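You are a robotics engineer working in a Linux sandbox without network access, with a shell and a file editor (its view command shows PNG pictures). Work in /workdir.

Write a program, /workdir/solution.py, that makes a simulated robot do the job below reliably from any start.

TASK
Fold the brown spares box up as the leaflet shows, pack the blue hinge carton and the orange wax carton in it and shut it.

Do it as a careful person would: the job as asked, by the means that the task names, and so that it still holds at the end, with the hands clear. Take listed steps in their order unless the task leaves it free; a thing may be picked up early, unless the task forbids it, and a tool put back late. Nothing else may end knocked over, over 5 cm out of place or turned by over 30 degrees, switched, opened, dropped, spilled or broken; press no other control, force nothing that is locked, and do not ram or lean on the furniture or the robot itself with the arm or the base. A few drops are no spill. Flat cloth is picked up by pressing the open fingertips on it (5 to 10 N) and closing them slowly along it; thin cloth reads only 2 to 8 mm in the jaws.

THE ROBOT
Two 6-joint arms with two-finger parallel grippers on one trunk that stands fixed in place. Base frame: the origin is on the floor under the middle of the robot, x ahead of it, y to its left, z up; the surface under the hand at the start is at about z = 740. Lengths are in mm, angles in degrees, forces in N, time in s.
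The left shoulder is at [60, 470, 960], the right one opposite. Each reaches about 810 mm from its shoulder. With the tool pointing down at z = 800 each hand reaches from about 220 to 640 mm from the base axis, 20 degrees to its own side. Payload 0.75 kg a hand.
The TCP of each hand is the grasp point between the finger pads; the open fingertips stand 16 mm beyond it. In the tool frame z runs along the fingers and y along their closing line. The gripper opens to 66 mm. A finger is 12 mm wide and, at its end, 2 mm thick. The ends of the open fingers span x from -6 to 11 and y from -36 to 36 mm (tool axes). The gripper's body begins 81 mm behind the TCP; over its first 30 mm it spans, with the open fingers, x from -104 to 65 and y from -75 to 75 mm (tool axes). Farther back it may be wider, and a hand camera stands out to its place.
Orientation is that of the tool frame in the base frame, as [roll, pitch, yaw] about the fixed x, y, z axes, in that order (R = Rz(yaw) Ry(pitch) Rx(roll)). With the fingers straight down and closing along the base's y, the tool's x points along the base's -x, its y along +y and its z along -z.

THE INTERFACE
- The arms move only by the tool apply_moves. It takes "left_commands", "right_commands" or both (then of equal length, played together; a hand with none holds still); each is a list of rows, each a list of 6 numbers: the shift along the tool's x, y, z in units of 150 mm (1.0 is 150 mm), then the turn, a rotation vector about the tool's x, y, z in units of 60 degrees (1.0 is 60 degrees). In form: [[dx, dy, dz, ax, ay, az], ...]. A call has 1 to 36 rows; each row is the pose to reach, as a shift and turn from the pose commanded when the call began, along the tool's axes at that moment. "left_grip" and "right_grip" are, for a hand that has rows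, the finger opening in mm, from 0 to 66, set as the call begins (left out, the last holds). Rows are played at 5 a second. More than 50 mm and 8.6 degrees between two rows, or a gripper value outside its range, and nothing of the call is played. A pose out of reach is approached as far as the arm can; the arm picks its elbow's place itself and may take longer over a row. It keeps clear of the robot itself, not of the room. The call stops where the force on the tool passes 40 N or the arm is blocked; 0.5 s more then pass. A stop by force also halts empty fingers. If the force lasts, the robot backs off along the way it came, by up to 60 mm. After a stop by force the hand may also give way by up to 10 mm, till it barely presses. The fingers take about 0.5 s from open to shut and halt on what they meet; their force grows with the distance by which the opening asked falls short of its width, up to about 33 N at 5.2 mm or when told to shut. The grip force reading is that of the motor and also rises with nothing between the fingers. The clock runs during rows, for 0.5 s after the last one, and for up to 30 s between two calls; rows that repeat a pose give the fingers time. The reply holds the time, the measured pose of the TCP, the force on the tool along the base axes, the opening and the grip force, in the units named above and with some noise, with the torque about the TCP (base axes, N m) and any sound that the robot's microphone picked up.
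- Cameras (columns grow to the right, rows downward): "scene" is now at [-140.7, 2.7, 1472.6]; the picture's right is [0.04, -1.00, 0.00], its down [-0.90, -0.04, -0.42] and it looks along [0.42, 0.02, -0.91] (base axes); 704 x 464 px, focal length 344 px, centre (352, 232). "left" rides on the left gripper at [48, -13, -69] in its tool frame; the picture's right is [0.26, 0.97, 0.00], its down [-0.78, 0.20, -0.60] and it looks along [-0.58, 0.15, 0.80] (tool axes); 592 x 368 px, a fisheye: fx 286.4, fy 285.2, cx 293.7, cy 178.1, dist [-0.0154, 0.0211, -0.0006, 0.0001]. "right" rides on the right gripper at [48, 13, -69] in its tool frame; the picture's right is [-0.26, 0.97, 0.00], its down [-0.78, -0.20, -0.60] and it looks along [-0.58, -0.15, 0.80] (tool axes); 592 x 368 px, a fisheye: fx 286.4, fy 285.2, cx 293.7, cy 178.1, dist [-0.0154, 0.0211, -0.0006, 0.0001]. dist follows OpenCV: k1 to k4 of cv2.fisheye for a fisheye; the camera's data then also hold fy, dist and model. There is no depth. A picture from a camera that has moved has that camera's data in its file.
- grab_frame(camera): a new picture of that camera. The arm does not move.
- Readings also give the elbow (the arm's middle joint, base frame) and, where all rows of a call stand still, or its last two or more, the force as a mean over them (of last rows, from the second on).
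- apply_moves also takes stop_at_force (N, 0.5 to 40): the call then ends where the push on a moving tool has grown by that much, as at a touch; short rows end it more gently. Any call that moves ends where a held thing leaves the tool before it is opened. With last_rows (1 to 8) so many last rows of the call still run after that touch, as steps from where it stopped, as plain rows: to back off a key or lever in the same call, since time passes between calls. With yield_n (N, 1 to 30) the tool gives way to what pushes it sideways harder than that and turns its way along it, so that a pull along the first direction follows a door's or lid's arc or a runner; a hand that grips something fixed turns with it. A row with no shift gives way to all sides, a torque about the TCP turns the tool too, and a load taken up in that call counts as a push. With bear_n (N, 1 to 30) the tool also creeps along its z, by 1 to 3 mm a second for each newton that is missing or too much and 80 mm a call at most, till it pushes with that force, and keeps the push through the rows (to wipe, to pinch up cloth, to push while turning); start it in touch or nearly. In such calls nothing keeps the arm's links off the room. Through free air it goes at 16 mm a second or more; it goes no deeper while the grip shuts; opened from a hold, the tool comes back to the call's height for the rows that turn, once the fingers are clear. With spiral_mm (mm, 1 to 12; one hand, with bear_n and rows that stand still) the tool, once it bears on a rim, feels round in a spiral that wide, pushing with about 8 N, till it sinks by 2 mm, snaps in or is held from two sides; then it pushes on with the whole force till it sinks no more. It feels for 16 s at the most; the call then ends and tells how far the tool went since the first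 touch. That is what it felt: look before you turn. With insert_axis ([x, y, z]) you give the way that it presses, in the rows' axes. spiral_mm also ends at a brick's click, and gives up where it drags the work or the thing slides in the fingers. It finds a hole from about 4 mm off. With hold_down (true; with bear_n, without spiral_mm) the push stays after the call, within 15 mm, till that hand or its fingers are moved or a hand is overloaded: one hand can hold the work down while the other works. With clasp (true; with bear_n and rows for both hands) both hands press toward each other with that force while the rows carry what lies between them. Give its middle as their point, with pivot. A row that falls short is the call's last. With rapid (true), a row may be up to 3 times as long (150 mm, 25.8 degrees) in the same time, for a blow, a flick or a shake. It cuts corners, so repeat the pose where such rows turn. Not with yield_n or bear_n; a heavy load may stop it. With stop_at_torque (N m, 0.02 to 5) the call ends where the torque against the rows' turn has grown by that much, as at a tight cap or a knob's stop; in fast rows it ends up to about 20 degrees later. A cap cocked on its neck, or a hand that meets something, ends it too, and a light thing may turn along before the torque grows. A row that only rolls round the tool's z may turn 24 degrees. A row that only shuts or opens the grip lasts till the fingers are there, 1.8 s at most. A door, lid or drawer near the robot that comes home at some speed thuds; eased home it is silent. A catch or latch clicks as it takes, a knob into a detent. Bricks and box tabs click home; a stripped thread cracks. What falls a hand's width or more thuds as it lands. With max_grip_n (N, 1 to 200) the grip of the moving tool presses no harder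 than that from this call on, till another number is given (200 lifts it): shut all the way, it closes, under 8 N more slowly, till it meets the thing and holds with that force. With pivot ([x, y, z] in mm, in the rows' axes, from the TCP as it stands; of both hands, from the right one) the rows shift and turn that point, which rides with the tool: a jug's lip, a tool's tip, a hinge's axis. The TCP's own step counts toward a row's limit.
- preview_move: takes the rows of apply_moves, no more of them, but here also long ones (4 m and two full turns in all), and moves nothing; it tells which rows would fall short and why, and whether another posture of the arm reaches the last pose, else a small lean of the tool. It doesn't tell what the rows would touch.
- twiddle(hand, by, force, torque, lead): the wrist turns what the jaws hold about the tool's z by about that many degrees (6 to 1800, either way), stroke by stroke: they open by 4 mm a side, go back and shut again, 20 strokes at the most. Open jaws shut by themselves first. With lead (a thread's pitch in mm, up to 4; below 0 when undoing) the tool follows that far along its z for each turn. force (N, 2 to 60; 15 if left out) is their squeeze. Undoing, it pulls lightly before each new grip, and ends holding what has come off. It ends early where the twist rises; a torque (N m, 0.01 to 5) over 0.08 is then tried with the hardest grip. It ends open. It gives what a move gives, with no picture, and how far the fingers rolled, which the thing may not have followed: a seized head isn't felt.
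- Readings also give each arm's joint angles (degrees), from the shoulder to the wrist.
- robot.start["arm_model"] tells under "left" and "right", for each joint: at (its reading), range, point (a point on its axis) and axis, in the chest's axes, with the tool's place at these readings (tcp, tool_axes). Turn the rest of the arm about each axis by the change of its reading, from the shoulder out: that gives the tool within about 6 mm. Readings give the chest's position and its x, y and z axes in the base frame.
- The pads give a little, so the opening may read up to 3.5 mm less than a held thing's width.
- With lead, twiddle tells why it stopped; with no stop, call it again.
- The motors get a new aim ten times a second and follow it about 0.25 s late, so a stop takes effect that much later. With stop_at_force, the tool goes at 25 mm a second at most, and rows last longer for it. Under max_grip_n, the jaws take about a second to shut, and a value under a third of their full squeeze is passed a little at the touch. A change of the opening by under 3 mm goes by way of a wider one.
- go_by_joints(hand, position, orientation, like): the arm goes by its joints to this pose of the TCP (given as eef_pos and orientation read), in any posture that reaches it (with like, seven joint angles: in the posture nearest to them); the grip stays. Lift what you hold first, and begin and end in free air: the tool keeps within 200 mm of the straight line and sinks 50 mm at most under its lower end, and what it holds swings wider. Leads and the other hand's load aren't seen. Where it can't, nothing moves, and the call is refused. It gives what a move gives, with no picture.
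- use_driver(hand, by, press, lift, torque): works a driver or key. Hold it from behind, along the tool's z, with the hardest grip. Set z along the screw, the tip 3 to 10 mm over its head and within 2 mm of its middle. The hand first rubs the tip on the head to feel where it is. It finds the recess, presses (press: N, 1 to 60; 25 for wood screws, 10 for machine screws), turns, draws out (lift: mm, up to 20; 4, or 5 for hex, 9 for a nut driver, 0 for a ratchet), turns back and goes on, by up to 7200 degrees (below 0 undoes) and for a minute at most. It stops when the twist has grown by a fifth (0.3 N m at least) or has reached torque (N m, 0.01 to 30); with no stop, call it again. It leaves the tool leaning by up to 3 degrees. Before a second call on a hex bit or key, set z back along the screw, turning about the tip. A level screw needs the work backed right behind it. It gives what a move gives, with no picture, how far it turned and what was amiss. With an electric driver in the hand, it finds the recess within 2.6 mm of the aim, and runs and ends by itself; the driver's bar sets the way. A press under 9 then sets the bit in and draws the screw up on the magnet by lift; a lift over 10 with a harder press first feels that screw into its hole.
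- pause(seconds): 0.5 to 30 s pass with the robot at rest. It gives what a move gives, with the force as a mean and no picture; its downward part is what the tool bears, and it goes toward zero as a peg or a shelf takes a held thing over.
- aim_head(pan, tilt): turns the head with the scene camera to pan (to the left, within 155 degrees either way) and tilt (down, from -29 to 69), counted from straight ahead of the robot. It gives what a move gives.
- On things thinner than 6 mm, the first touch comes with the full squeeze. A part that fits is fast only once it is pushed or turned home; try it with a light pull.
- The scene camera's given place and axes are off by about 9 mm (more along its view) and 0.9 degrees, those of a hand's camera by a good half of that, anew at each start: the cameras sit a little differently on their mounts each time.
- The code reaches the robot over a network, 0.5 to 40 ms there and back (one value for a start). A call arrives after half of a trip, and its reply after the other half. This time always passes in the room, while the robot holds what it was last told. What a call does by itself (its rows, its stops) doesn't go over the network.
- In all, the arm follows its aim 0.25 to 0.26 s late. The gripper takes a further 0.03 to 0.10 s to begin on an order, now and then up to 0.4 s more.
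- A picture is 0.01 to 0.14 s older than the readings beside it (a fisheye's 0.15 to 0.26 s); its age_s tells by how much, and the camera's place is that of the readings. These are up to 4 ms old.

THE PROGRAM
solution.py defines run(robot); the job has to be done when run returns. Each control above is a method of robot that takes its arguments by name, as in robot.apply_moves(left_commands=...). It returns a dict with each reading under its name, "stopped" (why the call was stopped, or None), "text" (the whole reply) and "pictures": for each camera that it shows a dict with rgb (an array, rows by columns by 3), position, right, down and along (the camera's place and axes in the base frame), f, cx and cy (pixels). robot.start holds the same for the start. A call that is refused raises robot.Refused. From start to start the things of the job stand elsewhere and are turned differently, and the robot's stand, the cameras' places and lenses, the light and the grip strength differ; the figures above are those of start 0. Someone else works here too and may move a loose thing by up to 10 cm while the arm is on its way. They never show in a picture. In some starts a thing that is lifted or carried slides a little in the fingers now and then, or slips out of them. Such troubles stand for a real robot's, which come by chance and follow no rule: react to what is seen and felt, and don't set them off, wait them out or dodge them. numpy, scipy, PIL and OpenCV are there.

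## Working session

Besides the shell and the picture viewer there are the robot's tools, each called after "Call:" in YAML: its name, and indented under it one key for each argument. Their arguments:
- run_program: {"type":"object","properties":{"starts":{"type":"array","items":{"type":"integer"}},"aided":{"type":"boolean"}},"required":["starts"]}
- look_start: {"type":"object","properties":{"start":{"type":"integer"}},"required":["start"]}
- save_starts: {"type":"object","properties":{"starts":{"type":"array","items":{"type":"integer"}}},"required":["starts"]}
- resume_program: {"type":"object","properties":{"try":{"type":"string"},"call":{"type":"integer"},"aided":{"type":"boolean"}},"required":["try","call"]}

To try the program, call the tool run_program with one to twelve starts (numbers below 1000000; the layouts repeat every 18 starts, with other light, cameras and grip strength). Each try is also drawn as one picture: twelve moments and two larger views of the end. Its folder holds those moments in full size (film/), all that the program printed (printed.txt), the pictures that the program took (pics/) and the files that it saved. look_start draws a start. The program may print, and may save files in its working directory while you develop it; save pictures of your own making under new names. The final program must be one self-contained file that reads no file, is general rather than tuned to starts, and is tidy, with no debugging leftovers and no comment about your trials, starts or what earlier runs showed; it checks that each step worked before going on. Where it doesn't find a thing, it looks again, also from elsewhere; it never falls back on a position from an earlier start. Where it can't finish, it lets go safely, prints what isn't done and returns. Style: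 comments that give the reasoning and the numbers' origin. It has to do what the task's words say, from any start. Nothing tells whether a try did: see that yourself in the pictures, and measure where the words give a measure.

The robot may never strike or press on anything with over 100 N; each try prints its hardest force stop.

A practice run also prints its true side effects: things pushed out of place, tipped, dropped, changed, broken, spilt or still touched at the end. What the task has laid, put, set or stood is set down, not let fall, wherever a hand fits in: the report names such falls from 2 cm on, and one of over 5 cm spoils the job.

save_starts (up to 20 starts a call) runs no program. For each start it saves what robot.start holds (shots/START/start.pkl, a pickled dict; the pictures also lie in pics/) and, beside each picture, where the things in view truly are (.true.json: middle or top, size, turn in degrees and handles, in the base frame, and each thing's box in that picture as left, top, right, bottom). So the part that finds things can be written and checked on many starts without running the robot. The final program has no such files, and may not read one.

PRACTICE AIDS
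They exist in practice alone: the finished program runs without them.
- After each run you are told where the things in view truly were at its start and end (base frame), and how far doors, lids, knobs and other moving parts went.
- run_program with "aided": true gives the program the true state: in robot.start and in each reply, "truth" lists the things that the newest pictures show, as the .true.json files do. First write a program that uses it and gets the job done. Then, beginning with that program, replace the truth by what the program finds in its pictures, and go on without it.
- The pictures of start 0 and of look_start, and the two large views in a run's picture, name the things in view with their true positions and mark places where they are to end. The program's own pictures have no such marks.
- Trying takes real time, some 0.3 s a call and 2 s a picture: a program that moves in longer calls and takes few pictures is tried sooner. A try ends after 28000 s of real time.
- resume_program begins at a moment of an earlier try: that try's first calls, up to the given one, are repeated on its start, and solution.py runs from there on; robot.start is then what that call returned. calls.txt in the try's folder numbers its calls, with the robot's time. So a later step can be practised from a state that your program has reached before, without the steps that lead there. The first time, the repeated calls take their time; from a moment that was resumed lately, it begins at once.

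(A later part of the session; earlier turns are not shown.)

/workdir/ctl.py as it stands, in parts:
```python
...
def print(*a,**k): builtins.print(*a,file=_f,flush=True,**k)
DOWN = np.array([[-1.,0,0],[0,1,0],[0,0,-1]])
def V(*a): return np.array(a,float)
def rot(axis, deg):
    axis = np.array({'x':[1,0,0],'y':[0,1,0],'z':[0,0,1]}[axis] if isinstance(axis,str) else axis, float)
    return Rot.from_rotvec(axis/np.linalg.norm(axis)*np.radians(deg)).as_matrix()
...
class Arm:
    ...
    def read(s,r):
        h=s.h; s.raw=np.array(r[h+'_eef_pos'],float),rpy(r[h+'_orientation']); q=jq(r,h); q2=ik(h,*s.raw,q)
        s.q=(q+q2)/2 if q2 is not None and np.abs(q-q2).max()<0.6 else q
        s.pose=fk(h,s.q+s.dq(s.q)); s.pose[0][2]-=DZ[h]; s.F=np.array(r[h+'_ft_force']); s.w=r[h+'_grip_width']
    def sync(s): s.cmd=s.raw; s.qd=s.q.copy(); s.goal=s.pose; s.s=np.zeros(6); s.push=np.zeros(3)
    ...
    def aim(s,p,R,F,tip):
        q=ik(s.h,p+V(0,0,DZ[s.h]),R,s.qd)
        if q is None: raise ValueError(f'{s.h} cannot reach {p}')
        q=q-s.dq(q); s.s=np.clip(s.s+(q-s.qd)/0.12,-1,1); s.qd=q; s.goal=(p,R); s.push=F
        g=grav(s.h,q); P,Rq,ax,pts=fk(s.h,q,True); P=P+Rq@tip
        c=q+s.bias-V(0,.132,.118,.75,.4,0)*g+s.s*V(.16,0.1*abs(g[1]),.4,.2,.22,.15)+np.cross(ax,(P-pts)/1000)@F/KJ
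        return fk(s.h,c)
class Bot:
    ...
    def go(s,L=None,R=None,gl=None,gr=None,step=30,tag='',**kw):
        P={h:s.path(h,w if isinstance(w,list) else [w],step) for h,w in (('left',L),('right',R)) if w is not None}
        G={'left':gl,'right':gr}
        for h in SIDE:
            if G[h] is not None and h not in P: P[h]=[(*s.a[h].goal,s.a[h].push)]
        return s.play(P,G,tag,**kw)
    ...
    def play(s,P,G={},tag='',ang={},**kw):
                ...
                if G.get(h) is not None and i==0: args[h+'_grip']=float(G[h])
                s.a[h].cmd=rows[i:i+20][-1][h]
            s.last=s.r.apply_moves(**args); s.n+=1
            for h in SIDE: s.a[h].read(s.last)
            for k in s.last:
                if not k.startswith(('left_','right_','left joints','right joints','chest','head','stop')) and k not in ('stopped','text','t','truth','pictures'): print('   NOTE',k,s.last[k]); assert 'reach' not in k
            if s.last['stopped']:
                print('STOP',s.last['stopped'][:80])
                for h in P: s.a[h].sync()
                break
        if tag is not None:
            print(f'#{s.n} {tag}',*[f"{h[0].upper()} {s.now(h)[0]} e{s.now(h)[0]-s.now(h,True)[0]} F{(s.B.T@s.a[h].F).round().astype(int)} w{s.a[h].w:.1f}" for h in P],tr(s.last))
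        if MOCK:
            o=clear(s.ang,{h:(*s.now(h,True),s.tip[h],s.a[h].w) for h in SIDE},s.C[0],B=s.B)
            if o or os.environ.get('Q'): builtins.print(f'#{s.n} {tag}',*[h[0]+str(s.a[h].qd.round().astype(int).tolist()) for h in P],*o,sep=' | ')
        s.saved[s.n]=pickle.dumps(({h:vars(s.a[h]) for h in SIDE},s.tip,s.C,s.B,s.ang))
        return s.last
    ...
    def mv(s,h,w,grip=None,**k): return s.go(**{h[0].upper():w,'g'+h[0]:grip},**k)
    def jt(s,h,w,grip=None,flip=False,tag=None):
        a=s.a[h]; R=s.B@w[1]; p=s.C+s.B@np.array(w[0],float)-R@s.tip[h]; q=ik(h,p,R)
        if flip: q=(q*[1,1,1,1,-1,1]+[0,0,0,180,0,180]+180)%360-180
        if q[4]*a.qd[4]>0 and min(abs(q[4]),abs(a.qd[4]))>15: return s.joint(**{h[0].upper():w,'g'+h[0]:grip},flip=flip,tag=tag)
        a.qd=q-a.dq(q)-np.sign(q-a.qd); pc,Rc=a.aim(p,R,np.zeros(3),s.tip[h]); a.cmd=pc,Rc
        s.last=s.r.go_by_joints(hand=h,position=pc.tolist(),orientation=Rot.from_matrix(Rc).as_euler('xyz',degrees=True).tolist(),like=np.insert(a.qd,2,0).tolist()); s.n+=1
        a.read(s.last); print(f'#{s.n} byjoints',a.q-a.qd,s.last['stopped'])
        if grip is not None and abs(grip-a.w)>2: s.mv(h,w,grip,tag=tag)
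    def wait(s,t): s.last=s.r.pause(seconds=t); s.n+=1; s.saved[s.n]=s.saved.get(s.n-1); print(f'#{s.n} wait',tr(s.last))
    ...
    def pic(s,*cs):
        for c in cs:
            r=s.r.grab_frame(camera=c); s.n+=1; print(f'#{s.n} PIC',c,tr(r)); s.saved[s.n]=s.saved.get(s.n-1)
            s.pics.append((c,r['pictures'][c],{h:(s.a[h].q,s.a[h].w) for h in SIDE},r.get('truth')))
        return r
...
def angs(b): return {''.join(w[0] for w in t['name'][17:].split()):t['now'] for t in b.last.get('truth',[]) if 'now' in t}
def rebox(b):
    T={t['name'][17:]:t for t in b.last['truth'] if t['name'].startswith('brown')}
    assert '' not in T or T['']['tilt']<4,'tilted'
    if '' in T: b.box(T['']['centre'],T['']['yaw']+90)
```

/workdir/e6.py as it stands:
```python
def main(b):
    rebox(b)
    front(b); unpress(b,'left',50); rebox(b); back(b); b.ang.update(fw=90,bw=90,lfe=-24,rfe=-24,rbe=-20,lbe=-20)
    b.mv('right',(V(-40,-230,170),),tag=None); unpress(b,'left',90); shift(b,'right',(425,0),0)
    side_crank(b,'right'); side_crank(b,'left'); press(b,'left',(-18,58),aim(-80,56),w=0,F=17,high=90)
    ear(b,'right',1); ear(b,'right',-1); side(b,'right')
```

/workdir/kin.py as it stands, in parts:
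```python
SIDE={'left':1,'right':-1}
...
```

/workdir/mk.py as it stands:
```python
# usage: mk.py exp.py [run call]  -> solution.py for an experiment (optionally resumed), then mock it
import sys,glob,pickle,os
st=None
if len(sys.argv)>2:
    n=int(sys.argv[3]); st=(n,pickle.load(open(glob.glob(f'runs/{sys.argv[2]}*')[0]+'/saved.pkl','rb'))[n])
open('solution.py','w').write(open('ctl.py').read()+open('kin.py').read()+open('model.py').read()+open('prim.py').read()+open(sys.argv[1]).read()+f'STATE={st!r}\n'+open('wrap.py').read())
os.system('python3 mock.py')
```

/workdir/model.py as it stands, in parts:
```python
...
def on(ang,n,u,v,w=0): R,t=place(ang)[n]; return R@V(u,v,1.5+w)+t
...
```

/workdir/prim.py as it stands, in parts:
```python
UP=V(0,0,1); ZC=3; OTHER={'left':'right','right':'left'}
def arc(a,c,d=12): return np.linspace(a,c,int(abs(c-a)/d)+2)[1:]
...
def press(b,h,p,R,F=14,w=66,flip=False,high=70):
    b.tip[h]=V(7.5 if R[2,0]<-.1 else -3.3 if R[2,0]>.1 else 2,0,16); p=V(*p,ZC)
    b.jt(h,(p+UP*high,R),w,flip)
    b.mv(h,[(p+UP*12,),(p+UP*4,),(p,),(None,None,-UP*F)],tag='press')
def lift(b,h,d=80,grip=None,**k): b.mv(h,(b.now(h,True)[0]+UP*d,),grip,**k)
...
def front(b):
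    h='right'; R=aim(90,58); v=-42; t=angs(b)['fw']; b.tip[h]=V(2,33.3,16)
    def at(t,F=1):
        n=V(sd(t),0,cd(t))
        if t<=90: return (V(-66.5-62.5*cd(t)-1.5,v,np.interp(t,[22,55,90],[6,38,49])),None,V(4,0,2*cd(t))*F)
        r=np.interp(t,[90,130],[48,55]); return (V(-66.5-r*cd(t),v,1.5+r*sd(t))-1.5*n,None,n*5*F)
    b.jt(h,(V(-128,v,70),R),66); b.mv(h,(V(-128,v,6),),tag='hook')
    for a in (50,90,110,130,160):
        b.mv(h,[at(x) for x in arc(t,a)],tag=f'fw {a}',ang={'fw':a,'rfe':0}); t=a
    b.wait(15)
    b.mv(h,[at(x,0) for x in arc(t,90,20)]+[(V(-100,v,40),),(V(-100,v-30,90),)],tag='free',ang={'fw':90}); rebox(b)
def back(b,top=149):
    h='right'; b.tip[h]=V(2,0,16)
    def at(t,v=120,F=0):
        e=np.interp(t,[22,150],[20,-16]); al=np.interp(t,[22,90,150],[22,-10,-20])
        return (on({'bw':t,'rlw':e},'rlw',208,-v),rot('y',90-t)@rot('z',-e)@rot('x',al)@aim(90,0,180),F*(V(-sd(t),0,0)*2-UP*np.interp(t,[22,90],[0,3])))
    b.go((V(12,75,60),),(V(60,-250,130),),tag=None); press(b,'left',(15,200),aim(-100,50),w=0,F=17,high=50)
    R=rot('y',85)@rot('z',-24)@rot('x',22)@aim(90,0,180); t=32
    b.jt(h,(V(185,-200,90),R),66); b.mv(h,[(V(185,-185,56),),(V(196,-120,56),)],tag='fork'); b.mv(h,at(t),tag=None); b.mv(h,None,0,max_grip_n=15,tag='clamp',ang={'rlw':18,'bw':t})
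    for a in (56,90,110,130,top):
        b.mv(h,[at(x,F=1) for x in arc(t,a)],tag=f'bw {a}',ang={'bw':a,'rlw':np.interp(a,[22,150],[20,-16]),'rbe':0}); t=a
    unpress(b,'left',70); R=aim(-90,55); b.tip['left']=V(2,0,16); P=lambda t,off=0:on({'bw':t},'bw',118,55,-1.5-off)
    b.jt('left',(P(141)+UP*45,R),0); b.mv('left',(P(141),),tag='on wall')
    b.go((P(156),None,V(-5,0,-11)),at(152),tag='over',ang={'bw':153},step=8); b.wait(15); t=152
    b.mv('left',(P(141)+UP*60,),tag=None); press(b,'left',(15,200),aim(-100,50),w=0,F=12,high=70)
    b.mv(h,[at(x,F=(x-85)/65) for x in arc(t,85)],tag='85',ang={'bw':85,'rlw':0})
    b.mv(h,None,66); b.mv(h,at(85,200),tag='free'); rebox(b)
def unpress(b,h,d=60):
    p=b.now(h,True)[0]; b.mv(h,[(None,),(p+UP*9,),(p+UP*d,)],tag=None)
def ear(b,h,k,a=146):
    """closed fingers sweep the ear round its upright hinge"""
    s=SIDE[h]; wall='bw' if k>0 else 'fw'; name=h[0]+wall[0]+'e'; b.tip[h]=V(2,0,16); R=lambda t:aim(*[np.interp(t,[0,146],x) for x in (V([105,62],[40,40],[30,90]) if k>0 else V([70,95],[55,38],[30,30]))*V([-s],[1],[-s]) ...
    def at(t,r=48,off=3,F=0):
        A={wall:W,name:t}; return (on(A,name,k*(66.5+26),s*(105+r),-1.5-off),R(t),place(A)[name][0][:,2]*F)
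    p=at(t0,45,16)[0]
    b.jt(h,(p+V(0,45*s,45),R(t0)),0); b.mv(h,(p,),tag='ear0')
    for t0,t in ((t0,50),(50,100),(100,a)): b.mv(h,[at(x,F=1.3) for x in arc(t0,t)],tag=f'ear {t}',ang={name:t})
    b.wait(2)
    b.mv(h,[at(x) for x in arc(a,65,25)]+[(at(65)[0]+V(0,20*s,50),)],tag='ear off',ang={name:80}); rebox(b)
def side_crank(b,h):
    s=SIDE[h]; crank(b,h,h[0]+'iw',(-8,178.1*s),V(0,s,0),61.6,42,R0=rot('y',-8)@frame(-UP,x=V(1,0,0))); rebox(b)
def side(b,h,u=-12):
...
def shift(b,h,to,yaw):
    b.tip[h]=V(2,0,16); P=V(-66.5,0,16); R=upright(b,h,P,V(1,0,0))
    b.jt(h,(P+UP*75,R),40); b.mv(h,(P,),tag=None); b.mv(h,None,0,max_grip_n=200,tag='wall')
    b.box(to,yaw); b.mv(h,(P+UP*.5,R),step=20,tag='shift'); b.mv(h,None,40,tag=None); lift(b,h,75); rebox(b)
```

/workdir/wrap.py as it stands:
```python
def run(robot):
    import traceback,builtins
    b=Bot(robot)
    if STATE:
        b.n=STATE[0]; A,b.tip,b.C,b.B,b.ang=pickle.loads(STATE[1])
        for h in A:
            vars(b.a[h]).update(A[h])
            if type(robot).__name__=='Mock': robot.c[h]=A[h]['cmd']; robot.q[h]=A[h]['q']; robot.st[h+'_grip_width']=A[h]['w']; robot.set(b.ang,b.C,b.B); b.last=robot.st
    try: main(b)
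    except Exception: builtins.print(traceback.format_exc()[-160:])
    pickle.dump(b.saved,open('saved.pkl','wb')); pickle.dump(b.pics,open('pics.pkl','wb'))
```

```bash
cd /workdir && sed -i 's/V(\[70,95\],\[55,38\],\[30,30\])/V([70,95],[68,38],[10,25])/' prim.py && python3 mk.py e6.py 031 52 | grep -E "MOCK|ear|mock"
```

```text
#111 ear0 | r[17, 57, 67, 61, 66, -84] | r.f+-rbe -1@29
#119 ear 50 | r[34, 29, 114, 67, 24, -82] | r.f--rfe -1@15
mock ok 87 calls 1 pics 140 s
```

Call:
resume_program:
  try: "031_start3"
  call: 52
  aided: true

```text
start 3: the program ran to its end; ended at 123 s after 13 calls; force stops 1, the hardest at 40 N; side effects: none; picture: runs/034_start3/film.png
truly, at the start (base frame, mm): brown spares box middle [304.0, 30.0, 741.0], turned -93.0 degrees; blue hinge carton middle [433.0, 365.0, 749.0], turned 136.0 degrees; brown spares box inside top [308.0, 30.0, 743.0], turned -93.0 degrees; orange wax carton middle [458.0, -264.0, 749.0], turned 51.0 degrees; brown spares box left wall top middle [314.0, 205.0, 741.0], turned to 0.0 degrees (shut 90.0, open 0.0); brown spares box left outer wall middle [312.0, 170.0, 741.0], turned to 0.0 degrees (shut 90.0, open 0.0); brown spares box left back ear middle [408.0, 159.0, 741.0], turned to 0.0 degrees (shut 90.0, open 0.0); brown spares box left inner wall middle [316.0, 239.0, 741.0], turned to 0.0 degrees (shut 90.0, open 0.0); brown spares box right outer wall middle [296.0, -110.0, 741.0], turned to 0.0 degrees (shut 90.0, open 0.0); brown spares box right back ear middle [392.0, -110.0, 741.0], turned to 0.0 degrees (shut 90.0, open 0.0); brown spares box right wall top middle [294.0, -144.0, 741.0], turned to 0.0 degrees (shut 90.0, open 0.0); brown spares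 box right inner wall middle [292.0, -179.0, 741.0], turned to 0.0 degrees (shut 90.0, open 0.0); brown spares box right front ear middle [199.0, -99.0, 741.0], turned to -0.0 degrees (shut 90.0, open 0.0); brown spares box left front ear middle [215.0, 170.0, 741.0], turned to -0.0 degrees (shut 90.0, open 0.0); brown spares box left lid wing middle [507.0, 139.0, 741.0], turned to 0.0 degrees (shut 90.0, open 0.0); brown spares box back wall middle [402.0, 24.0, 741.0], turned to -0.0 degrees (shut 90.0, open 0.0)
truly, at the end (base frame, mm): brown spares box middle [408.0, 48.0, 742.0], turned -59.0 degrees; blue hinge carton middle [397.0, 451.0, 749.0], turned -180.0 degrees; brown spares box inside top [412.0, 50.0, 743.0], turned -59.0 degrees; orange wax carton middle [517.0, -289.0, 749.0], turned 90.0 degrees; brown spares box left inner wall middle [299.0, 226.0, 742.0], turned to 0.0 degrees (shut 90.0, open 0.0); brown spares box left wall top middle [317.0, 197.0, 742.0], turned to 0.7 degrees (shut 90.0, open 0.0); brown spares box left outer wall middle [335.0, 167.0, 742.0], turned to 0.0 degrees (shut 90.0, open 0.0); brown spares box left back ear middle [419.0, 212.0, 751.0], turned to 0.2 degrees (shut 90.0, open 0.0); brown spares box left front ear middle [266.0, 119.0, 766.0], turned to 0.6 degrees (shut 90.0, open 0.0); brown spares box right inner wall middle [517.0, -131.0, 742.0], turned to 0.1 degrees (shut 90.0, open 0.0); brown spares box right wall top middle [499.0, -101.0, 742.0], turned to 0.4 degrees (shut 90.0, open 0.0); brown spares box left lid wing middle [507.0, 249.0, 782.0], turned to 0.2 degrees (shut 90.0, open 0.0); brown spares box right back ear middle [558.0, -18.0, 757.0], turned to 11.9 degrees (shut 90.0, open 0.0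); brown spares box right outer wall middle [481.0, -72.0, 742.0], turned to -0.0 degrees (shut 90.0, open 0.0); brown spares box back wall middle [491.0, 98.0, 752.0], turned to 18.6 degrees (shut 90.0, open 0.0); brown spares box right lid wing middle [633.0, 44.0, 782.0], turned to 0.2 degrees (shut 90.0, open 0.0)
truly, parts that move: brown spares box left wall top turns from 90 (shut) to 0 (open) degrees: 0 at the start, 0 to 1.3 on the way, 0.7 at the end; brown spares box left outer wall turns from 90 (shut) to 0 (open) degrees: 0 at the start, 0 to 0.9 on the way, 0 at the end; brown spares box left back ear turns from 90 (shut) to 0 (open) degrees: 0 at the start, 0 to 0.2 on the way, 0.2 at the end; brown spares box left inner wall turns from 90 (shut) to 0 (open) degrees: 0 at the start, 0 to 0 on the way, 0 at the end; brown spares box right outer wall turns from 90 (shut) to 0 (open) degrees: 0 at the start, -0.1 to 0.2 on the way, -0 at the end; brown spares box right back ear turns from 90 (shut) to 0 (open) degrees: 0 at the start, 0 to 12.4 on the way, 11.9 at the end; brown spares box right wall top turns from 90 (shut) to 0 (open) degrees: 0 at the start, 0 to 0.8 on the way, 0.4 at the end; brown spares box right inner wall turns from 90 (shut) to 0 (open) degrees: 0 at the start, 0 to 0.1 on the way, 0.1 at the end
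in(abs(q[4]),abs(a.qd[4]))>15: return s.joint(**{h[0].upper():w,'g'+h[0]:grip},flip=flip,tag=tag)
       ~^^^
TypeError: 'NoneType' object is not subscriptable
```

```bash
cd /workdir && cat > lg.py <<'E'
import sys,glob,re
# prints a run's log, showing only the angles and box pose that changed
last={}
for i,l in enumerate(open(glob.glob(f'runs/{sys.argv[1]}*')[0]+'/log.txt')):
    l=re.sub(' +',' ',l.rstrip()).replace('[ ','[')
    def ch(m):
        k,v=m.group(1),m.group(2); same=k in last and (abs(int(last[k])-int(v))<2 if k!='box' else last[k]==v)
        if not same: last[k]=v
        return '' if same else m.group(0)
    l=re.sub(r' (\w+)=(-?\d+)(?= |$)',ch,l); l=re.sub(r' (box) (\S+ y\S+ t\d+)',ch,l)
    l=re.sub(r'(-?\d+\.\d*)(?=[ \]])',lambda m:str(round(float(m.group(1)))),l) if l[:1]=='#' and len(sys.argv)<4 else l
    if i+1>=int(sys.argv[2] if len(sys.argv)>2 else 1): print(l.replace(' ]',']'))
E
python3 lg.py 034
```

```text
#54 hook R [-128 -42 8] e[0 0 2] F[-5 -6 7] w66 box 354,21,741 y13 t0 bw=20 fw=22 rfe=11
#55 fw 50 R [-107 -43 32] e[1 -1 -1] F[-6 -2 -8] w66 fw=49 rbe=12
#56 fw 90 R [-67 -41 47] e[1 1 -2] F[-15 -7 2] w66 fw=91
#57 fw 110 R [-48 -44 48] e[3 -2 -2] F[-15 -8 5] w66 box 363,23,742 y17 t0 fw=100
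STOP stopped in row 2 (left hand): the force on the tool passed its limit at 40 N (th
#58 fw 130 R [-36 -42 41] e[0 0 0] F[7 4 -1] w66 box 364,24,741 y17 t0 fw=119 rfe=2
#59 fw 160 R [-8 -45 30] e[8 -3 8] F[-9 -6 4] w66 box 413,49,742 y32 t0 bw=18 fw=68 rfe=8
#60 wait box 414,51,742 y33 t0
#61 free R [-94 -70 101] e[6 2 11] F[10 7 -6] w66 box 408,48,742 y31 t0 fw=54
#65 press L [17 196 9] e[2 -4 6] F[0 2 4] w0.0
```

```bash
cd /workdir && python3 - <<'E'
s=open('prim.py').read()
s=s.replace("    b.jt(h,(V(-128,v,70),R),66);","""    b.tip[h]=V(2,0,16); P=V(-92,-150,3); b.jt(h,(P+UP*60,aim(90,75)),0); b.mv(h,[(P+UP*10,),(P,None,-UP*7)]+[(None,None,-UP*7)]*8,tag='flatten'); lift(b,h,60,66,ang={'rfe':0}); b.tip[h]=V(2,33.3,16)
    b.jt(h,(V(-128,v,70),R),66);""")
open('prim.py','w').write(s)
s=open('ctl.py').read()
s=s.replace("                for h in P: s.a[h].sync()\n","                for h in P: s.a[h].sync()\n                assert s.soft\n").replace("    ang={}\n","    ang={}; soft=False\n")
open('ctl.py','w').write(s)
E
sed -i "s/^    front(b);/    b.mv('left',(None,None,-UP*14),tag='ease'); front(b);/" e6.py; python3 mk.py e6.py 031 52 | grep -E "MOCK|flat|mock"
```

```text
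#55 flatten | r[46, 28, 117, 31, 29, -78] | r.f+-rfe -1@18 | r.f--rfe -1@21
mock ok 91 calls 1 pics 147 s
```

Call:
resume_program:
  try: "031_start3"
  call: 52
  aided: true

```text
start 3: the program ran to its end; ended at 273 s after 84 calls; force stops 0; side effects: spares box is still touched; spares box right inner is still touched; picture: runs/035_start3/film.png
truly, at the start (base frame, mm): brown spares box middle [304.0, 30.0, 741.0], turned -93.0 degrees; blue hinge carton middle [433.0, 365.0, 749.0], turned 136.0 degrees; brown spares box inside top [308.0, 30.0, 743.0], turned -93.0 degrees; orange wax carton middle [458.0, -264.0, 749.0], turned 51.0 degrees; brown spares box left wall top middle [314.0, 205.0, 741.0], turned to 0.0 degrees (shut 90.0, open 0.0); brown spares box left outer wall middle [312.0, 170.0, 741.0], turned to 0.0 degrees (shut 90.0, open 0.0); brown spares box left back ear middle [408.0, 159.0, 741.0], turned to 0.0 degrees (shut 90.0, open 0.0); brown spares box left inner wall middle [316.0, 239.0, 741.0], turned to 0.0 degrees (shut 90.0, open 0.0); brown spares box right outer wall middle [296.0, -110.0, 741.0], turned to 0.0 degrees (shut 90.0, open 0.0); brown spares box right back ear middle [392.0, -110.0, 741.0], turned to 0.0 degrees (shut 90.0, open 0.0); brown spares box right wall top middle [294.0, -144.0, 741.0], turned to 0.0 degrees (shut 90.0, open 0.0); brown spares box right inner wall middle [292.0, -179.0, 741.0], turned to 0.0 degrees (shut 90.0, open 0.0); brown spares box right front ear middle [199.0, -99.0, 741.0], turned to -0.0 degrees (shut 90.0, open 0.0); brown spares box left front ear middle [215.0, 170.0, 741.0], turned to -0.0 degrees (shut 90.0, open 0.0); brown spares box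 left lid wing middle [507.0, 139.0, 741.0], turned to 0.0 degrees (shut 90.0, open 0.0); brown spares box back wall middle [402.0, 24.0, 741.0], turned to -0.0 degrees (shut 90.0, open 0.0)
truly, at the end (base frame, mm): brown spares box middle [428.0, -3.0, 741.0], turned -89.0 degrees; blue hinge carton middle [397.0, 451.0, 749.0], turned -180.0 degrees; brown spares box inside top [432.0, -3.0, 743.0], turned -89.0 degrees; orange wax carton middle [517.0, -289.0, 749.0], turned 90.0 degrees; brown spares box right inner wall middle [429.0, -79.0, 802.0], turned to 99.4 degrees (shut 90.0, open 0.0); brown spares box right wall top middle [430.0, -109.0, 808.0], turned to 7.1 degrees (shut 90.0, open 0.0); brown spares box right outer wall middle [430.0, -111.0, 773.0], turned to 91.4 degrees (shut 90.0, open 0.0); brown spares box front wall middle [359.0, -4.0, 773.0], turned to 84.5 degrees (shut 90.0, open 0.0); brown spares box left outer wall middle [426.0, 137.0, 742.0], turned to 0.1 degrees (shut 90.0, open 0.0); brown spares box right front ear middle [334.0, -123.0, 769.0], turned to -63.1 degrees (shut 90.0, open 0.0); brown spares box left front ear middle [342.0, 126.0, 770.0], turned to -29.3 degrees (shut 90.0, open 0.0); brown spares box back wall middle [503.0, -2.0, 772.0], turned to 74.4 degrees (shut 90.0, open 0.0); brown spares box left wall top middle [425.0, 172.0, 742.0], turned to -0.4 degrees (shut 90.0, open 0.0); brown spares box left back ear middle [505.0, 133.0, 769.0], turned to -8.0 degrees (shut 90.0, open 0.0); brown spares box right lid wing middle [529.0, -122.0, 867.0], turned to -0.3 degrees (shut 90.0, open 0.0); brown spares box left inner wall middle [425.0, 205.0, 750.0], turned to 16.0 degrees (shut 90.0, open 0.0)
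truly, parts that move: brown spares box left wall top turns from 90 (shut) to 0 (open) degrees: 0 at the start, -0.8 to 1 on the way, -0.4 at the end; brown spares box left outer wall turns from 90 (shut) to 0 (open) degrees: 0 at the start, -1.6 to 1.9 on the way, 0.1 at the end; brown spares box left back ear turns from 90 (shut) to 0 (open) degrees: 0 at the start, -20 to 0.2 on the way, -8 at the end; brown spares box left inner wall turns from 90 (shut) to 0 (open) degrees: 0 at the start, 0 to 43.4 on the way, 16 at the end; brown spares box right outer wall turns from 90 (shut) to 0 (open) degrees: 0 at the start, -5 to 91.4 on the way, 91.4 at the end; brown spares box right back ear turns from 90 (shut) to 0 (open) degrees: 0 at the start, -20.2 to 141.1 on the way, 96.9 at the end; brown spares box right wall top turns from 90 (shut) to 0 (open) degrees: 0 at the start, -0.6 to 14.8 on the way, 7.1 at the end; brown spares box right inner wall turns from 90 (shut) to 0 (open) degrees: 0 at the start, 0 to 99.4 on the way, 99.4 at the end
                               ~~~~^^^^^^^^^^^
  File "solution.py", line 339, in side
    assert b.now(h)[0][2]<58
           ^^^^^^^^^^^^^^^^^
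AssertionError
```

```bash
cd /workdir && python3 lg.py 035
```

```text
#53 ease L [3 65 4] e[-2 -1 1] F[-4 9 28] w0 box 354,21,741 y13 t0 bw=20 fw=22 rbe=12 rfe=11
#55 flatten R [-94 -152 4] e[-2 -2 1] F[-8 -7 25] w0.0
#56 R [-88 -148 61] e[4 2 -2] F[0 1 -8] w66 box 355,21,741 y13 t0 fw=10 rfe=6
#58 hook R [-128 -42 7] e[0 0 1] F[-6 -7 8] w66.0
#59 fw 50 R [-116 -42 32] e[-7 0 -2] F[-10 -5 -7] w66 box 357,22,741 y14 t0 fw=33
#60 fw 90 R [-67 -38 51] e[1 4 2] F[-14 -4 4] w66 box 360,23,741 y15 t0 fw=83
#61 fw 110 R [-53 -38 51] e[-2 4 1] F[-14 -3 4] w66 fw=99
#62 fw 130 R [-34 -38 45] e[-1 4 0] F[-13 -3 6] w66 box 361,23,741 y15 t0 fw=123
#63 fw 160 R [-21 -37 32] e[-5 5 10] F[-21 -14 25] w66 fw=146 lfe=-22 rfe=-22
#64 wait fw=158 lfe=-67 rfe=-67
#65 free R [-102 -72 90] e[-2 0 0] F[9 7 -7] w66 fw=94 lfe=-37 rfe=-37
#69 press L [17 200 4] e[2 0 1] F[-5 8 29] w0 box 361,23,742 y16 t0
#72 fork R [197 -121 55] e[1 -1 -1] F[-14 -2 6] w66 box 361,23,742 y15 t0
#74 clamp R [186 -124 82] e[2 -6 0] F[1 -3 1] w2 box 361,23,745 y16 t2 bw=27 low=2 l=3 rlw=14 row=-2
#75 bw 56 R [145 -125 121] e[2 -5 0] F[17 2 -10] w2 box 361,23,744 y16 t1 bw=51 l=5 rlw=11
#76 bw 90 R [70 -127 140] e[3 -7 -3] F[16 -1 -8] w2 box 361,23,743 y15 t1 rlw=3
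#77 bw 110 R [22 -126 133] e[2 -6 -2] F[13 -1 -7] w2 box 361,23,744 y15 t1 rlw=-2
#78 bw 130 R [-18 -126 110] e[3 -6 -2] F[11 0 -7] w2 lbe=-2 rbe=8 rlw=-6 row=-5
#79 bw 149 R [-44 -128 80] e[8 -9 1] F[8 -2 -6] w3 box 358,22,742 y15 t0 rbe=-2 rlw=-9
#82 on wall L [27 56 35] e[0 1 0] F[1 1 4] w0 box 349,27,741 y15 t0 bw=139 lbe=-7 l=12 rbe=-7
#83 over L [18 60 17] e[-2 5 -7] F[5 2 16] w0 R [-54 -120 76] e[2 -1 2] F[0 -2 7] w3 box 328,28,741 y24 t0 bw=141 lbe=-10 rbe=-10 rlw=-7
#84 wait bw=145 lbe=-20 l=7 rbe=-20 rlw=-9
#87 press L [14 204 2] e[-1 4 -2] F[-7 6 20] w0 box 326,28,741 y25 t0
#88 85 R [76 -118 142] e[-2 2 -1] F[-12 -1 4] w2 box 336,23,758 y26 t5 lbe=-8 low=-2 l=3 rbe=-2 rlw=10 row=2
#89 R [80 -119 143] e[2 1 1] F[-5 0 2] w66 box 337,20,741 y25 t0 lfe=-29
#90 free R [78 -203 143] e[3 -3 0] F[15 1 -10] w66 bw=80
#96 wall R [-68 1 13] e[-2 1 -3] F[2 2 6] w2 box 336,19,742 y25 t0 fw=91
#97 shift R [-66 -3 15] e[0 -3 -2] F[-10 -14 3] w2 box 426,-3,742 y1 t1
#99 R [-65 -3 93] e[1 -3 2] F[4 6 -7] w40 box 426,-3,741 y1 t0
#101 down R [-10 -180 2] e[-2 -2 -1] F[-4 -2 19] w66 box 426,-3,742 y1 t0
#102 pinch R [-10 -179 2] e[-2 -2 -1] F[1 0 20] w59.8
#103 rock R [-10 -179 2] e[-2 -1 -1] F[-9 -8 23] w58 riw=44
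#104 off R [-7 -178 53] e[1 0 0] F[10 8 -6] w66 box 426,-3,741 y1 t0 riw=16
#106 down L [-9 179 3] e[-1 1 0] F[6 -4 24] w66.0
#107 pinch L [-9 180 3] e[-1 3 0] F[-5 4 21] w60 box 426,-1,742 y1 t0
#108 rock L [-9 179 2] e[-1 2 -1] F[-9 11 24] w58 liw=43
#109 off L [-8 177 52] e[0 0 -1] F[11 -9 -6] w66 box 427,-3,741 y1 t0 liw=16
#112 press L [-17 56 3] e[1 -2 0] F[2 1 24] w0 box 427,-4,741 y1 t0
#115 ear0 R [98 -142 27] e[0 0 -2] F[-13 -4 6] w0.0
#116 ear 50 R [30 -138 26] e[-2 1 -1] F[12 2 -9] w0 bw=83 rbe=56
#117 ear 100 R [18 -101 26] e[0 0 -1] F[9 4 -9] w0 rbe=101
#118 ear 146 R [37 -69 28] e[1 -2 1] F[-7 -6 6] w0 bw=74 rbe=141
#119 wait
#120 ear off R [26 -154 77] e[2 -4 1] F[10 4 -8] w0 rbe=78
#122 ear0 R [-98 -139 29] e[3 0 1] F[-5 -6 5] w0 fw=86 rfe=-52
#123 ear 50 R [-33 -137 28] e[-1 2 1] F[-7 -3 5] w0 rfe=-37
#124 ear 100 R [-20 -98 29] e[-2 3 2] F[-6 -4 5] w0.0
#125 ear 146 R [-38 -66 29] e[-3 2 2] F[-5 -3 5] w0.0
#126 wait
#127 ear off R [-24 -150 75] e[0 0 -2] F[10 5 -8] w0.0
#129 hook R [-11 -235 2] e[1 -4 -2] F[-8 -6 7] w0 box 428,-4,741 y1 t0
#130 lift R [-9 -217 38] e[3 0 4] F[10 1 -8] w0 box 428,-3,741 y1 t0 riw=33 row=6 rwt=8
#131 open R [-11 -200 56] e[1 0 4] F[10 -2 -8] w48 riw=43 row=10 rwt=13
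#132 60 R [-13 -147 104] e[-1 3 1] F[2 0 -7] w48 riw=37 row=52 rwt=10
#133 90 R [-12 -90 109] e[0 3 -1] F[11 9 -3] w48 rbe=87 rfe=-48 row=82
#134 b60 R [-14 -72 92] e[-2 1 -3] F[2 1 8] w48 fw=84 riw=60 row=84 rwt=15
#135 b90 R [-14 -67 68] e[-2 -3 -5] F[-6 -9 7] w48 riw=92 row=86 rwt=13
#136 b120 R [-12 -60 61] e[0 6 12] F[-1 4 21] w48 rbe=97 rfe=-63 riw=99 row=91 rwt=7
```

```bash
cd /workdir && python3 - <<'E'
s=open('prim.py').read()
i=s.index("    unpress(b,'left',70); R=aim"); j=s.index("def unpress")
s=s[:i]+"""    b.mv(h,(None,None,V(1,0,-5)),tag='vertical')
    unpress(b,'left',70); R=aim(-90,58); b.tip['left']=V(2,0,16); P=lambda t,off=0:on({'bw':t},'bw',131,50,-1.5-off)
    b.jt('left',(P(141)+UP*45,R),0); b.mv('left',(P(141),),tag='on wall')
    b.go([(P(146),None,-UP*12),(P(160),None,-UP*20)],(*at(152)[:2],-UP*3),tag='over',ang={'bw':158,'l':-8},step=8); b.wait(15); t=152
    b.mv('left',[(P(146),),(P(138),),(P(141)+UP*60,)],tag='up',ang={'bw':145,'l':8}); press(b,'left',(15,200),aim(-100,50),w=0,F=12,high=70)
    b.mv(h,[at(x,F=(x-94)/65) for x in arc(t,94)],tag='94',ang={'bw':94,'rlw':0,'l':0})
    b.mv(h,None,66); b.mv(h,at(94,200),tag='free'); rebox(b)
"""+s[j:]
s=s.replace("    p=at(t0,45,16)[0]\n    b.jt(h,(p+V(0,45*s,45),R(t0)),0)","    p=at(t0,48,20)[0]\n    b.jt(h,(p+V(0,25*s*(k>0),55),R(t0)),0)")
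s=s.replace("W=91; t0=b.ang.get(name,0)","W=91; t0=angs(b).get(name,b.ang.get(name,0))")
s+='''def nudge(b,h):
    s=SIDE[h]; b.tip[h]=V(2,0,16)
    b.jt(h,(V(-95,70*s,100),aim(-90*s,62)),0); b.mv(h,[(V(-90,70*s,50),),(V(-70,70*s,50),None,V(1.5,0,0))],tag='nudge f'); b.mv(h,[(V(-90,70*s,55),),(V(-90,130*s,110),),(V(0,200*s,145),)],tag='')
    b.jt(h,(V(125,190*s,145),aim(-90*s,30)),0); b.mv(h,[(V(125,140*s,145),),(V(64,140*s,145),)],tag='nudge b'); b.mv(h,[(V(95,140*s,145),),(V(95,190*s,145),)],tag='')
'''
open('prim.py','w').write(s)
E
cat > e6.py <<'E'
def main(b):
    rebox(b)
    unpress(b,'left',50); rebox(b); back(b); b.ang.update(fw=90,bw=90,lfe=-35,rfe=-35,rbe=-35,lbe=-35)
    b.mv('right',(V(-40,-230,170),),tag=None); unpress(b,'left',90); shift(b,'right',(425,0),0)
    side_crank(b,'right'); side_crank(b,'left'); press(b,'left',(-18,58),aim(-80,56),w=0,F=14,high=90)
    ear(b,'right',1); ear(b,'right',-1); nudge(b,'right'); side(b,'right')
E
python3 mk.py e6.py 035 65 | grep -v '^#\S* \S* | [lr]\[[^|]*| [lr].f[^|]*$'
```

```text
#73 None | r[23, 61, 75, 118, 62, 95] | r.f+-rlw -1@35 | r.d405-riw 2 | r.d405-table 5
#74 clamp | r[23, 61, 75, 118, 62, 95] | r.d405-riw 2 | r.d405-table 5
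#84 over | l[49, 32, 110, 55, 18, -83] | r[29, 33, 127, 114, 58, -45] | l.f--l -1@17 | r.f--rlw -1@15
#124 ear 50 | r[34, 29, 114, 67, 24, -82] | r.f--rfe -1@15
#130 nudge f | r[44, 30, 104, 44, 31, -75] | r.f--fw -1@17
#144 w36 | r[52, 35, 98, -27, 30, 79] | r.f+-riw -1@21 | r.f--rfe -1@26
#145 w22 | r[52, 36, 98, -29, 32, 80] | r.f+-riw -1@15 | r.f--rfe -1@24
#146 w10 | r[53, 37, 96, -30, 37, 81] | r.f+-riw -1@15 | r.f--rfe -1@20
#147 w0 | r[53, 37, 96, -30, 37, 81] | r.f+-riw -1@17 | r.f--rfe -1@18 | r.f--row -1@34
mock ok 85 calls 1 pics 142 s
```

Call:
resume_program:
  try: "035_start3"
  call: 65
  aided: true

```text
start 3: the program ran to its end; ended at 289 s after 80 calls; force stops 0; side effects: spares box is still touched; spares box right side is still touched; spares box right inner is still touched; picture: runs/036_start3/film.png
truly, at the start (base frame, mm): brown spares box middle [304.0, 30.0, 741.0], turned -93.0 degrees; blue hinge carton middle [433.0, 365.0, 749.0], turned 136.0 degrees; brown spares box inside top [308.0, 30.0, 743.0], turned -93.0 degrees; orange wax carton middle [458.0, -264.0, 749.0], turned 51.0 degrees; brown spares box left wall top middle [314.0, 205.0, 741.0], turned to 0.0 degrees (shut 90.0, open 0.0); brown spares box left outer wall middle [312.0, 170.0, 741.0], turned to 0.0 degrees (shut 90.0, open 0.0); brown spares box left back ear middle [408.0, 159.0, 741.0], turned to 0.0 degrees (shut 90.0, open 0.0); brown spares box left inner wall middle [316.0, 239.0, 741.0], turned to 0.0 degrees (shut 90.0, open 0.0); brown spares box right outer wall middle [296.0, -110.0, 741.0], turned to 0.0 degrees (shut 90.0, open 0.0); brown spares box right back ear middle [392.0, -110.0, 741.0], turned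 to 0.0 degrees (shut 90.0, open 0.0); brown spares box right wall top middle [294.0, -144.0, 741.0], turned to 0.0 degrees (shut 90.0, open 0.0); brown spares box right inner wall middle [292.0, -179.0, 741.0], turned to 0.0 degrees (shut 90.0, open 0.0); brown spares box right front ear middle [199.0, -99.0, 741.0], turned to -0.0 degrees (shut 90.0, open 0.0); brown spares box left front ear middle [215.0, 170.0, 741.0], turned to -0.0 degrees (shut 90.0, open 0.0); brown spares box left lid wing middle [507.0, 139.0, 741.0], turned to 0.0 degrees (shut 90.0, open 0.0); brown spares box back wall middle [402.0, 24.0, 741.0], turned to -0.0 degrees (shut 90.0, open 0.0)
truly, at the end (base frame, mm): brown spares box middle [438.0, 14.0, 741.0], turned -84.0 degrees; blue hinge carton middle [397.0, 451.0, 749.0], turned -180.0 degrees; brown spares box inside top [442.0, 15.0, 743.0], turned -84.0 degrees; orange wax carton middle [517.0, -289.0, 749.0], turned 90.0 degrees; brown spares box right inner wall middle [449.0, -77.0, 784.0], turned to 131.7 degrees (shut 90.0, open 0.0); brown spares box right front ear middle [414.0, -94.0, 772.0], turned to 89.6 degrees (shut 90.0, open 0.0); brown spares box right outer wall middle [451.0, -94.0, 773.0], turned to 89.6 degrees (shut 90.0, open 0.0); brown spares box right wall top middle [451.0, -93.0, 808.0], turned to 20.3 degrees (shut 90.0, open 0.0); brown spares box front wall middle [373.0, 7.0, 773.0], turned to 90.4 degrees (shut 90.0, open 0.0); brown spares box left outer wall middle [423.0, 153.0, 742.0], turned to 0.4 degrees (shut 90.0, open 0.0); brown spares box left front ear middle [341.0, 133.0, 772.0], turned to -36.4 degrees (shut 90.0, open 0.0); brown spares box back wall middle [507.0, 22.0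, 773.0], turned to 85.8 degrees (shut 90.0, open 0.0); brown spares box left wall top middle [419.0, 188.0, 742.0], turned to -0.8 degrees (shut 90.0, open 0.0); brown spares box left back ear middle [508.0, 153.0, 771.0], turned to -31.1 degrees (shut 90.0, open 0.0); brown spares box right lid wing middle [525.0, -97.0, 871.0], turned to 1.3 degrees (shut 90.0, open 0.0); brown spares box left inner wall middle [415.0, 221.0, 750.0], turned to 16.0 degrees (shut 90.0, open 0.0)
truly, parts that move: brown spares box left wall top turns from 90 (shut) to 0 (open) degrees: 0 at the start, -1 to 2.1 on the way, -0.8 at the end; brown spares box left outer wall turns from 90 (shut) to 0 (open) degrees: 0 at the start, -5.1 to 1.9 on the way, 0.4 at the end; brown spares box left back ear turns from 90 (shut) to 0 (open) degrees: 0 at the start, -59.9 to 0.2 on the way, -31.1 at the end; brown spares box left inner wall turns from 90 (shut) to 0 (open) degrees: 0 at the start, 0 to 43.3 on the way, 16 at the end; brown spares box right outer wall turns from 90 (shut) to 0 (open) degrees: 0 at the start, -5 to 90.4 on the way, 89.6 at the end; brown spares box right back ear turns from 90 (shut) to 0 (open) degrees: 0 at the start, -59.9 to 145 on the way, 89.6 at the end; brown spares box right wall top turns from 90 (shut) to 0 (open) degrees: 0 at the start, -0.6 to 20.3 on the way, 20.3 at the end; brown spares box right inner wall turns from 90 (shut) to 0 (open) degrees: 0 at the start, 0 to 134.6 on the way, 131.7 at the end
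in go
    return s.play(P,G,tag,**kw)
           ~~~~~~^^^^^^^^^^^^^^
  File "solution.py", line 98, in play
    assert s.soft
           ^^^^^^
AssertionError
```

```bash
cd /workdir && python3 lg.py 036 8
```

```text
#79 bw 149 R [-45 -128 82] e[7 -8 2] F[6 -2 -2] w3 box 357,22,742 y14 t0 rbe=-2 rlw=-9
#80 vertical R [-45 -128 80] e[6 -9 1] F[3 -5 0] w3 lbe=-4 rbe=-4
#83 on wall L [20 49 43] e[2 -1 0] F[1 1 6] w0 box 355,24,741 y15 t0 bw=141 fw=94 lbe=-8 l=11 rbe=-9 rlw=-11
#84 over L [18 55 27] e[11 5 2] F[2 8 30] w0 R [-55 -123 71] e[1 -3 -2] F[-1 -2 8] w3 box 341,27,741 y20 t0 bw=145 lbe=-16 rbe=-16 rlw=-8
#85 wait box 340,27,741 y19 t0 bw=156 lbe=-60 l=-6 rbe=-60 rlw=-13
#86 up L [16 53 104] e[-1 3 0] F[1 1 -8] w0 box 338,29,741 y20 t0 bw=152 lbe=-51 rbe=-51 rlw=-10
#88 press L [16 202 4] e[1 2 1] F[-6 6 21] w0 box 338,29,742 y20 t0 lbe=-46 l=2 rbe=-46
#89 94 R [50 -112 142] e[-7 8 -1] F[-11 1 4] w2 box 338,29,746 y20 t0 lbe=-31 liw=3 low=-5 lwt=2 rbe=-31 rlw=3
#90 R [58 -121 143] e[1 -1 1] F[-8 0 3] w66 box 338,28,742 y20 t0
#91 free R [59 -201 145] e[2 -1 2] F[12 -1 -9] w66 bw=92
#97 wall R [-68 0 15] e[-2 0 -1] F[0 0 4] w2 box 332,40,742 y21 t0 bw=90 fw=90
#98 shift R [-66 -2 15] e[1 -2 -2] F[-10 -13 4] w2 box 426,11,742 y1 t0
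#100 R [-64 -1 92] e[2 -1 1] F[2 3 -6] w40 box 426,11,741 y1 t0
#102 down R [-10 -180 2] e[-2 -2 -1] F[-4 -3 22] w66 box 426,11,742 y1 t0
#103 pinch R [-10 -179 2] e[-2 -2 -1] F[0 -1 22] w59.8
#104 rock R [-10 -179 2] e[-2 -1 -1] F[-10 -10 23] w58 riw=44
#105 off R [-7 -178 52] e[1 0 -1] F[11 8 -6] w66 box 427,12,741 y1 t0 riw=16
#107 down L [-9 180 3] e[-1 3 0] F[-6 5 25] w66.0
#108 pinch L [-9 179 3] e[-1 2 0] F[-6 6 22] w58 box 426,12,742 y1 t0
#109 rock L [-9 178 2] e[-1 0 -1] F[-7 9 22] w58 box 427,12,742 y1 t0 liw=43
#110 off L [-7 177 54] e[1 -1 1] F[10 -9 -5] w66 liw=16
#113 press L [-17 59 3] e[1 1 0] F[-7 9 26] w0 box 427,11,741 y1 t0
#116 ear0 R [110 -136 27] e[0 -1 -1] F[-14 -5 6] w0 bw=81 rbe=-21
#117 ear 50 R [29 -138 27] e[-3 2 0] F[13 3 -9] w0 box 428,11,741 y1 t0 bw=84 rbe=59
#118 ear 100 R [18 -102 27] e[0 -1 1] F[10 3 -9] w0 rbe=100
#119 ear 146 R [37 -67 27] e[2 0 0] F[-7 -6 6] w0 bw=81 rbe=144
#120 wait
#121 ear off R [24 -150 75] e[-1 0 -1] F[9 6 -8] w0 rbe=81
#123 ear0 R [-114 -131 30] e[-2 0 2] F[1 1 6] w0 box 428,10,741 y1 t0
#124 ear 50 R [-31 -143 26] e[1 -4 -1] F[-11 -10 7] w0 box 436,15,742 y5 t0 fw=97 rfe=28 rwt=2
#125 ear 100 R [-17 -102 28] e[1 -1 2] F[-7 -5 5] w0 box 438,16,741 y6 t0 fw=91 rfe=106
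#126 ear 146 R [-30 -72 28] e[6 -5 1] F[-5 -8 6] w0 fw=82 rfe=154
#127 wait
#128 ear off R [-24 -149 77] e[0 0 1] F[9 6 -8] w0 rfe=86
#130 nudge f R [-74 -69 52] e[-4 1 2] F[-16 -11 8] w0 fw=92
#131 R [0 -200 143] e[0 0 -2] F[-11 -3 1] w0.5
#133 nudge b R [68 -144 145] e[4 -4 0] F[16 1 -6] w0 box 438,15,741 y6 t0 bw=92
#134 R [98 -195 144] e[3 -5 -1] F[19 3 -6] w0.5
#136 hook R [-10 -237 4] e[2 -6 0] F[-9 -3 7] w0.2
#137 lift R [-9 -220 37] e[3 -3 3] F[11 -1 -9] w0 box 438,15,741 y7 t0 riw=32 row=6 rwt=8
#138 open R [-10 -202 56] e[2 -2 4] F[8 -2 -7] w48 box 438,15,741 y6 t0 riw=44 row=9 rwt=13
#139 60 R [-14 -144 106] e[-2 5 2] F[3 -1 -7] w48 bw=86 fw=90 rbe=84 rfe=88 riw=37 row=54 rwt=10
#140 90 R [-14 -90 111] e[-2 3 0] F[13 8 -3] w48 rbe=89 riw=32 row=86 rwt=8
#141 b60 R [-16 -70 94] e[-4 4 -1] F[1 -1 7] w48 rfe=90 riw=50 row=90 rwt=16
#142 b90 R [-16 -65 67] e[-4 -2 -6] F[-8 -7 6] w48 riw=86
#143 b120 R [-14 -69 46] e[-2 -3 -3] F[0 5 7] w48 riw=117 row=84 rwt=12
#144 w36 R [-15 -94 28] e[-3 -2 -3] F[-7 -8 6] w36 riw=135 row=89
STOP stopped in row 1 (right hand): the held thing left the tool; the commanded pose
```

```bash
cd /workdir && cat > e6.py <<'E'
def main(b):
    h='right'; s=-1; u=-12; b.soft=True
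    R=lambda el:rot('y',-25)@rot('x',s*(el-90))@DOWN; P=lambda v,z:V(u,s*v,z)
    print(b.last['left_ft_force'],b.last['left_eef_pos'])
    r=b.mv(h,(P(99,25),R(86),-UP*3),22,tag='w22'); print(r['stopped'],r['left_ft_force'],r['left_eef_pos'])
    r=b.mv(h,(P(99,25),R(86),-UP*3),tag='w22'); print(r['stopped'],r['left_ft_force'],r['left_eef_pos'])
    r=b.mv(h,(P(105,22),R(90),-UP*3),12,tag='w12'); print(r['stopped'])
    r=b.mv(h,(P(105,22),R(90),-UP*3),tag='w12'); print(r['stopped'])
    r=b.mv(h,None,0,tag='w0'); print([(k,r[k]) for k in r if 'sound' in k or 'hear' in k])
    b.wait(2); b.pic('left')
    b.mv(h,None,30,tag='open'); lift(b,h,70); b.pic('left')
E
python3 mk.py e6.py 036 144
```

```text
#145 w22 | r[50, 39, 92, -24, 31, 67] | r.f+-riw -1@28 | r.f--rfe -1@24
#146 w22 | r[50, 39, 92, -24, 31, 67] | r.f+-riw -1@28 | r.f--rfe -1@24
#147 w12 | r[51, 40, 90, -26, 36, 70] | r.f+-riw -1@46 | r.f--rfe -1@22
#148 w12 | r[51, 40, 90, -26, 36, 70] | r.f+-riw -1@46 | r.f--rfe -1@22
#149 w0 | r[51, 40, 90, -26, 36, 70] | r.f+-riw -1@40 | r.f--rfe -1@18 | r.f--row -1@34
#152 open | r[51, 40, 90, -26, 36, 70] | r.f+-riw -1@39
mock ok 10 calls 2 pics 5 s
```

Call:
resume_program:
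  try: "036_start3"
  call: 144
  aided: true

```text
start 3: the program ran to its end; ended at 298 s after 10 calls; force stops 0; side effects: none; picture: runs/037_start3/film.png
truly, at the start (base frame, mm): brown spares box middle [304.0, 30.0, 741.0], turned -93.0 degrees; blue hinge carton middle [433.0, 365.0, 749.0], turned 136.0 degrees; brown spares box inside top [308.0, 30.0, 743.0], turned -93.0 degrees; orange wax carton middle [458.0, -264.0, 749.0], turned 51.0 degrees; brown spares box left wall top middle [314.0, 205.0, 741.0], turned to 0.0 degrees (shut 90.0, open 0.0); brown spares box left outer wall middle [312.0, 170.0, 741.0], turned to 0.0 degrees (shut 90.0, open 0.0); brown spares box left back ear middle [408.0, 159.0, 741.0], turned to 0.0 degrees (shut 90.0, open 0.0); brown spares box left inner wall middle [316.0, 239.0, 741.0], turned to 0.0 degrees (shut 90.0, open 0.0); brown spares box right outer wall middle [296.0, -110.0, 741.0], turned to 0.0 degrees (shut 90.0, open 0.0); brown spares box right back ear middle [392.0, -110.0, 741.0], turned to 0.0 degrees (shut 90.0, open 0.0); brown spares box right wall top middle [294.0, -144.0, 741.0], turned to 0.0 degrees (shut 90.0, open 0.0); brown spares box right inner wall middle [292.0, -179.0, 741.0], turned to 0.0 degrees (shut 90.0, open 0.0); brown spares box right front ear middle [199.0, -99.0, 741.0], turned to -0.0 degrees (shut 90.0, open 0.0); brown spares box left front ear middle [215.0, 170.0, 741.0], turned to -0.0 degrees (shut 90.0, open 0.0); brown spares box left lid wing middle [507.0, 139.0, 741.0], turned to 0.0 degrees (shut 90.0, open 0.0); brown spares box back wall middle [402.0, 24.0, 741.0], turned to -0.0 degrees (shut 90.0, open 0.0)
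truly, at the end (base frame, mm): brown spares box middle [440.0, 13.0, 741.0], turned -82.0 degrees; blue hinge carton middle [397.0, 451.0, 749.0], turned -180.0 degrees; brown spares box inside top [444.0, 13.0, 743.0], turned -82.0 degrees; orange wax carton middle [517.0, -289.0, 749.0], turned 90.0 degrees; brown spares box right inner wall middle [456.0, -107.0, 811.0], turned to 73.8 degrees (shut 90.0, open 0.0); brown spares box front wall middle [374.0, 4.0, 773.0], turned to 90.5 degrees (shut 90.0, open 0.0); brown spares box left outer wall middle [421.0, 152.0, 742.0], turned to 0.5 degrees (shut 90.0, open 0.0); brown spares box right wall top middle [460.0, -134.0, 794.0], turned to 29.7 degrees (shut 90.0, open 0.0); brown spares box right front ear middle [418.0, -97.0, 771.0], turned to 87.7 degrees (shut 90.0, open 0.0); brown spares box left front ear middle [339.0, 129.0, 772.0], turned to -36.4 degrees (shut 90.0, open 0.0); brown spares box right lid wing middle [528.0, -97.0, 871.0], turned to 1.3 degrees (shut 90.0, open 0.0); brown spares box right outer wall middle [457.0, -114.0, 766.0], turned to 51.4 degrees (shut 90.0, open 0.0); brown spares box back wall middle [507.0, 22.0, 773.0], turned to 86.5 degrees (shut 90.0, open 0.0); brown spares box left wall top middle [416.0, 186.0, 742.0], turned to -0.8 degrees (shut 90.0, open 0.0); brown spares box left back ear middle [505.0, 154.0, 771.0], turned to -31.1 degrees (shut 90.0, open 0.0); brown spares box lid middle [513.0, 23.0, 869.0], turned to 0.6 degrees (shut 90.0, open 0.0)
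truly, parts that move: brown spares box left wall top turns from 90 (shut) to 0 (open) degrees: 0 at the start, -1 to 2.1 on the way, -0.8 at the end; brown spares box left outer wall turns from 90 (shut) to 0 (open) degrees: 0 at the start, -5.1 to 1.9 on the way, 0.5 at the end; brown spares box left back ear turns from 90 (shut) to 0 (open) degrees: 0 at the start, -59.9 to 0.2 on the way, -31.1 at the end; brown spares box left inner wall turns from 90 (shut) to 0 (open) degrees: 0 at the start, 0 to 43.3 on the way, 16 at the end; brown spares box right outer wall turns from 90 (shut) to 0 (open) degrees: 0 at the start, -5 to 90.5 on the way, 51.4 at the end; brown spares box right back ear turns from 90 (shut) to 0 (open) degrees: 0 at the start, -59.9 to 145 on the way, 84.4 at the end; brown spares box right wall top turns from 90 (shut) to 0 (open) degrees: 0 at the start, -0.6 to 58 on the way, 29.7 at the end; brown spares box right inner wall turns from 90 (shut) to 0 (open) degrees: 0 at the start, 0 to 134.6 on the way, 73.8 at the end
```

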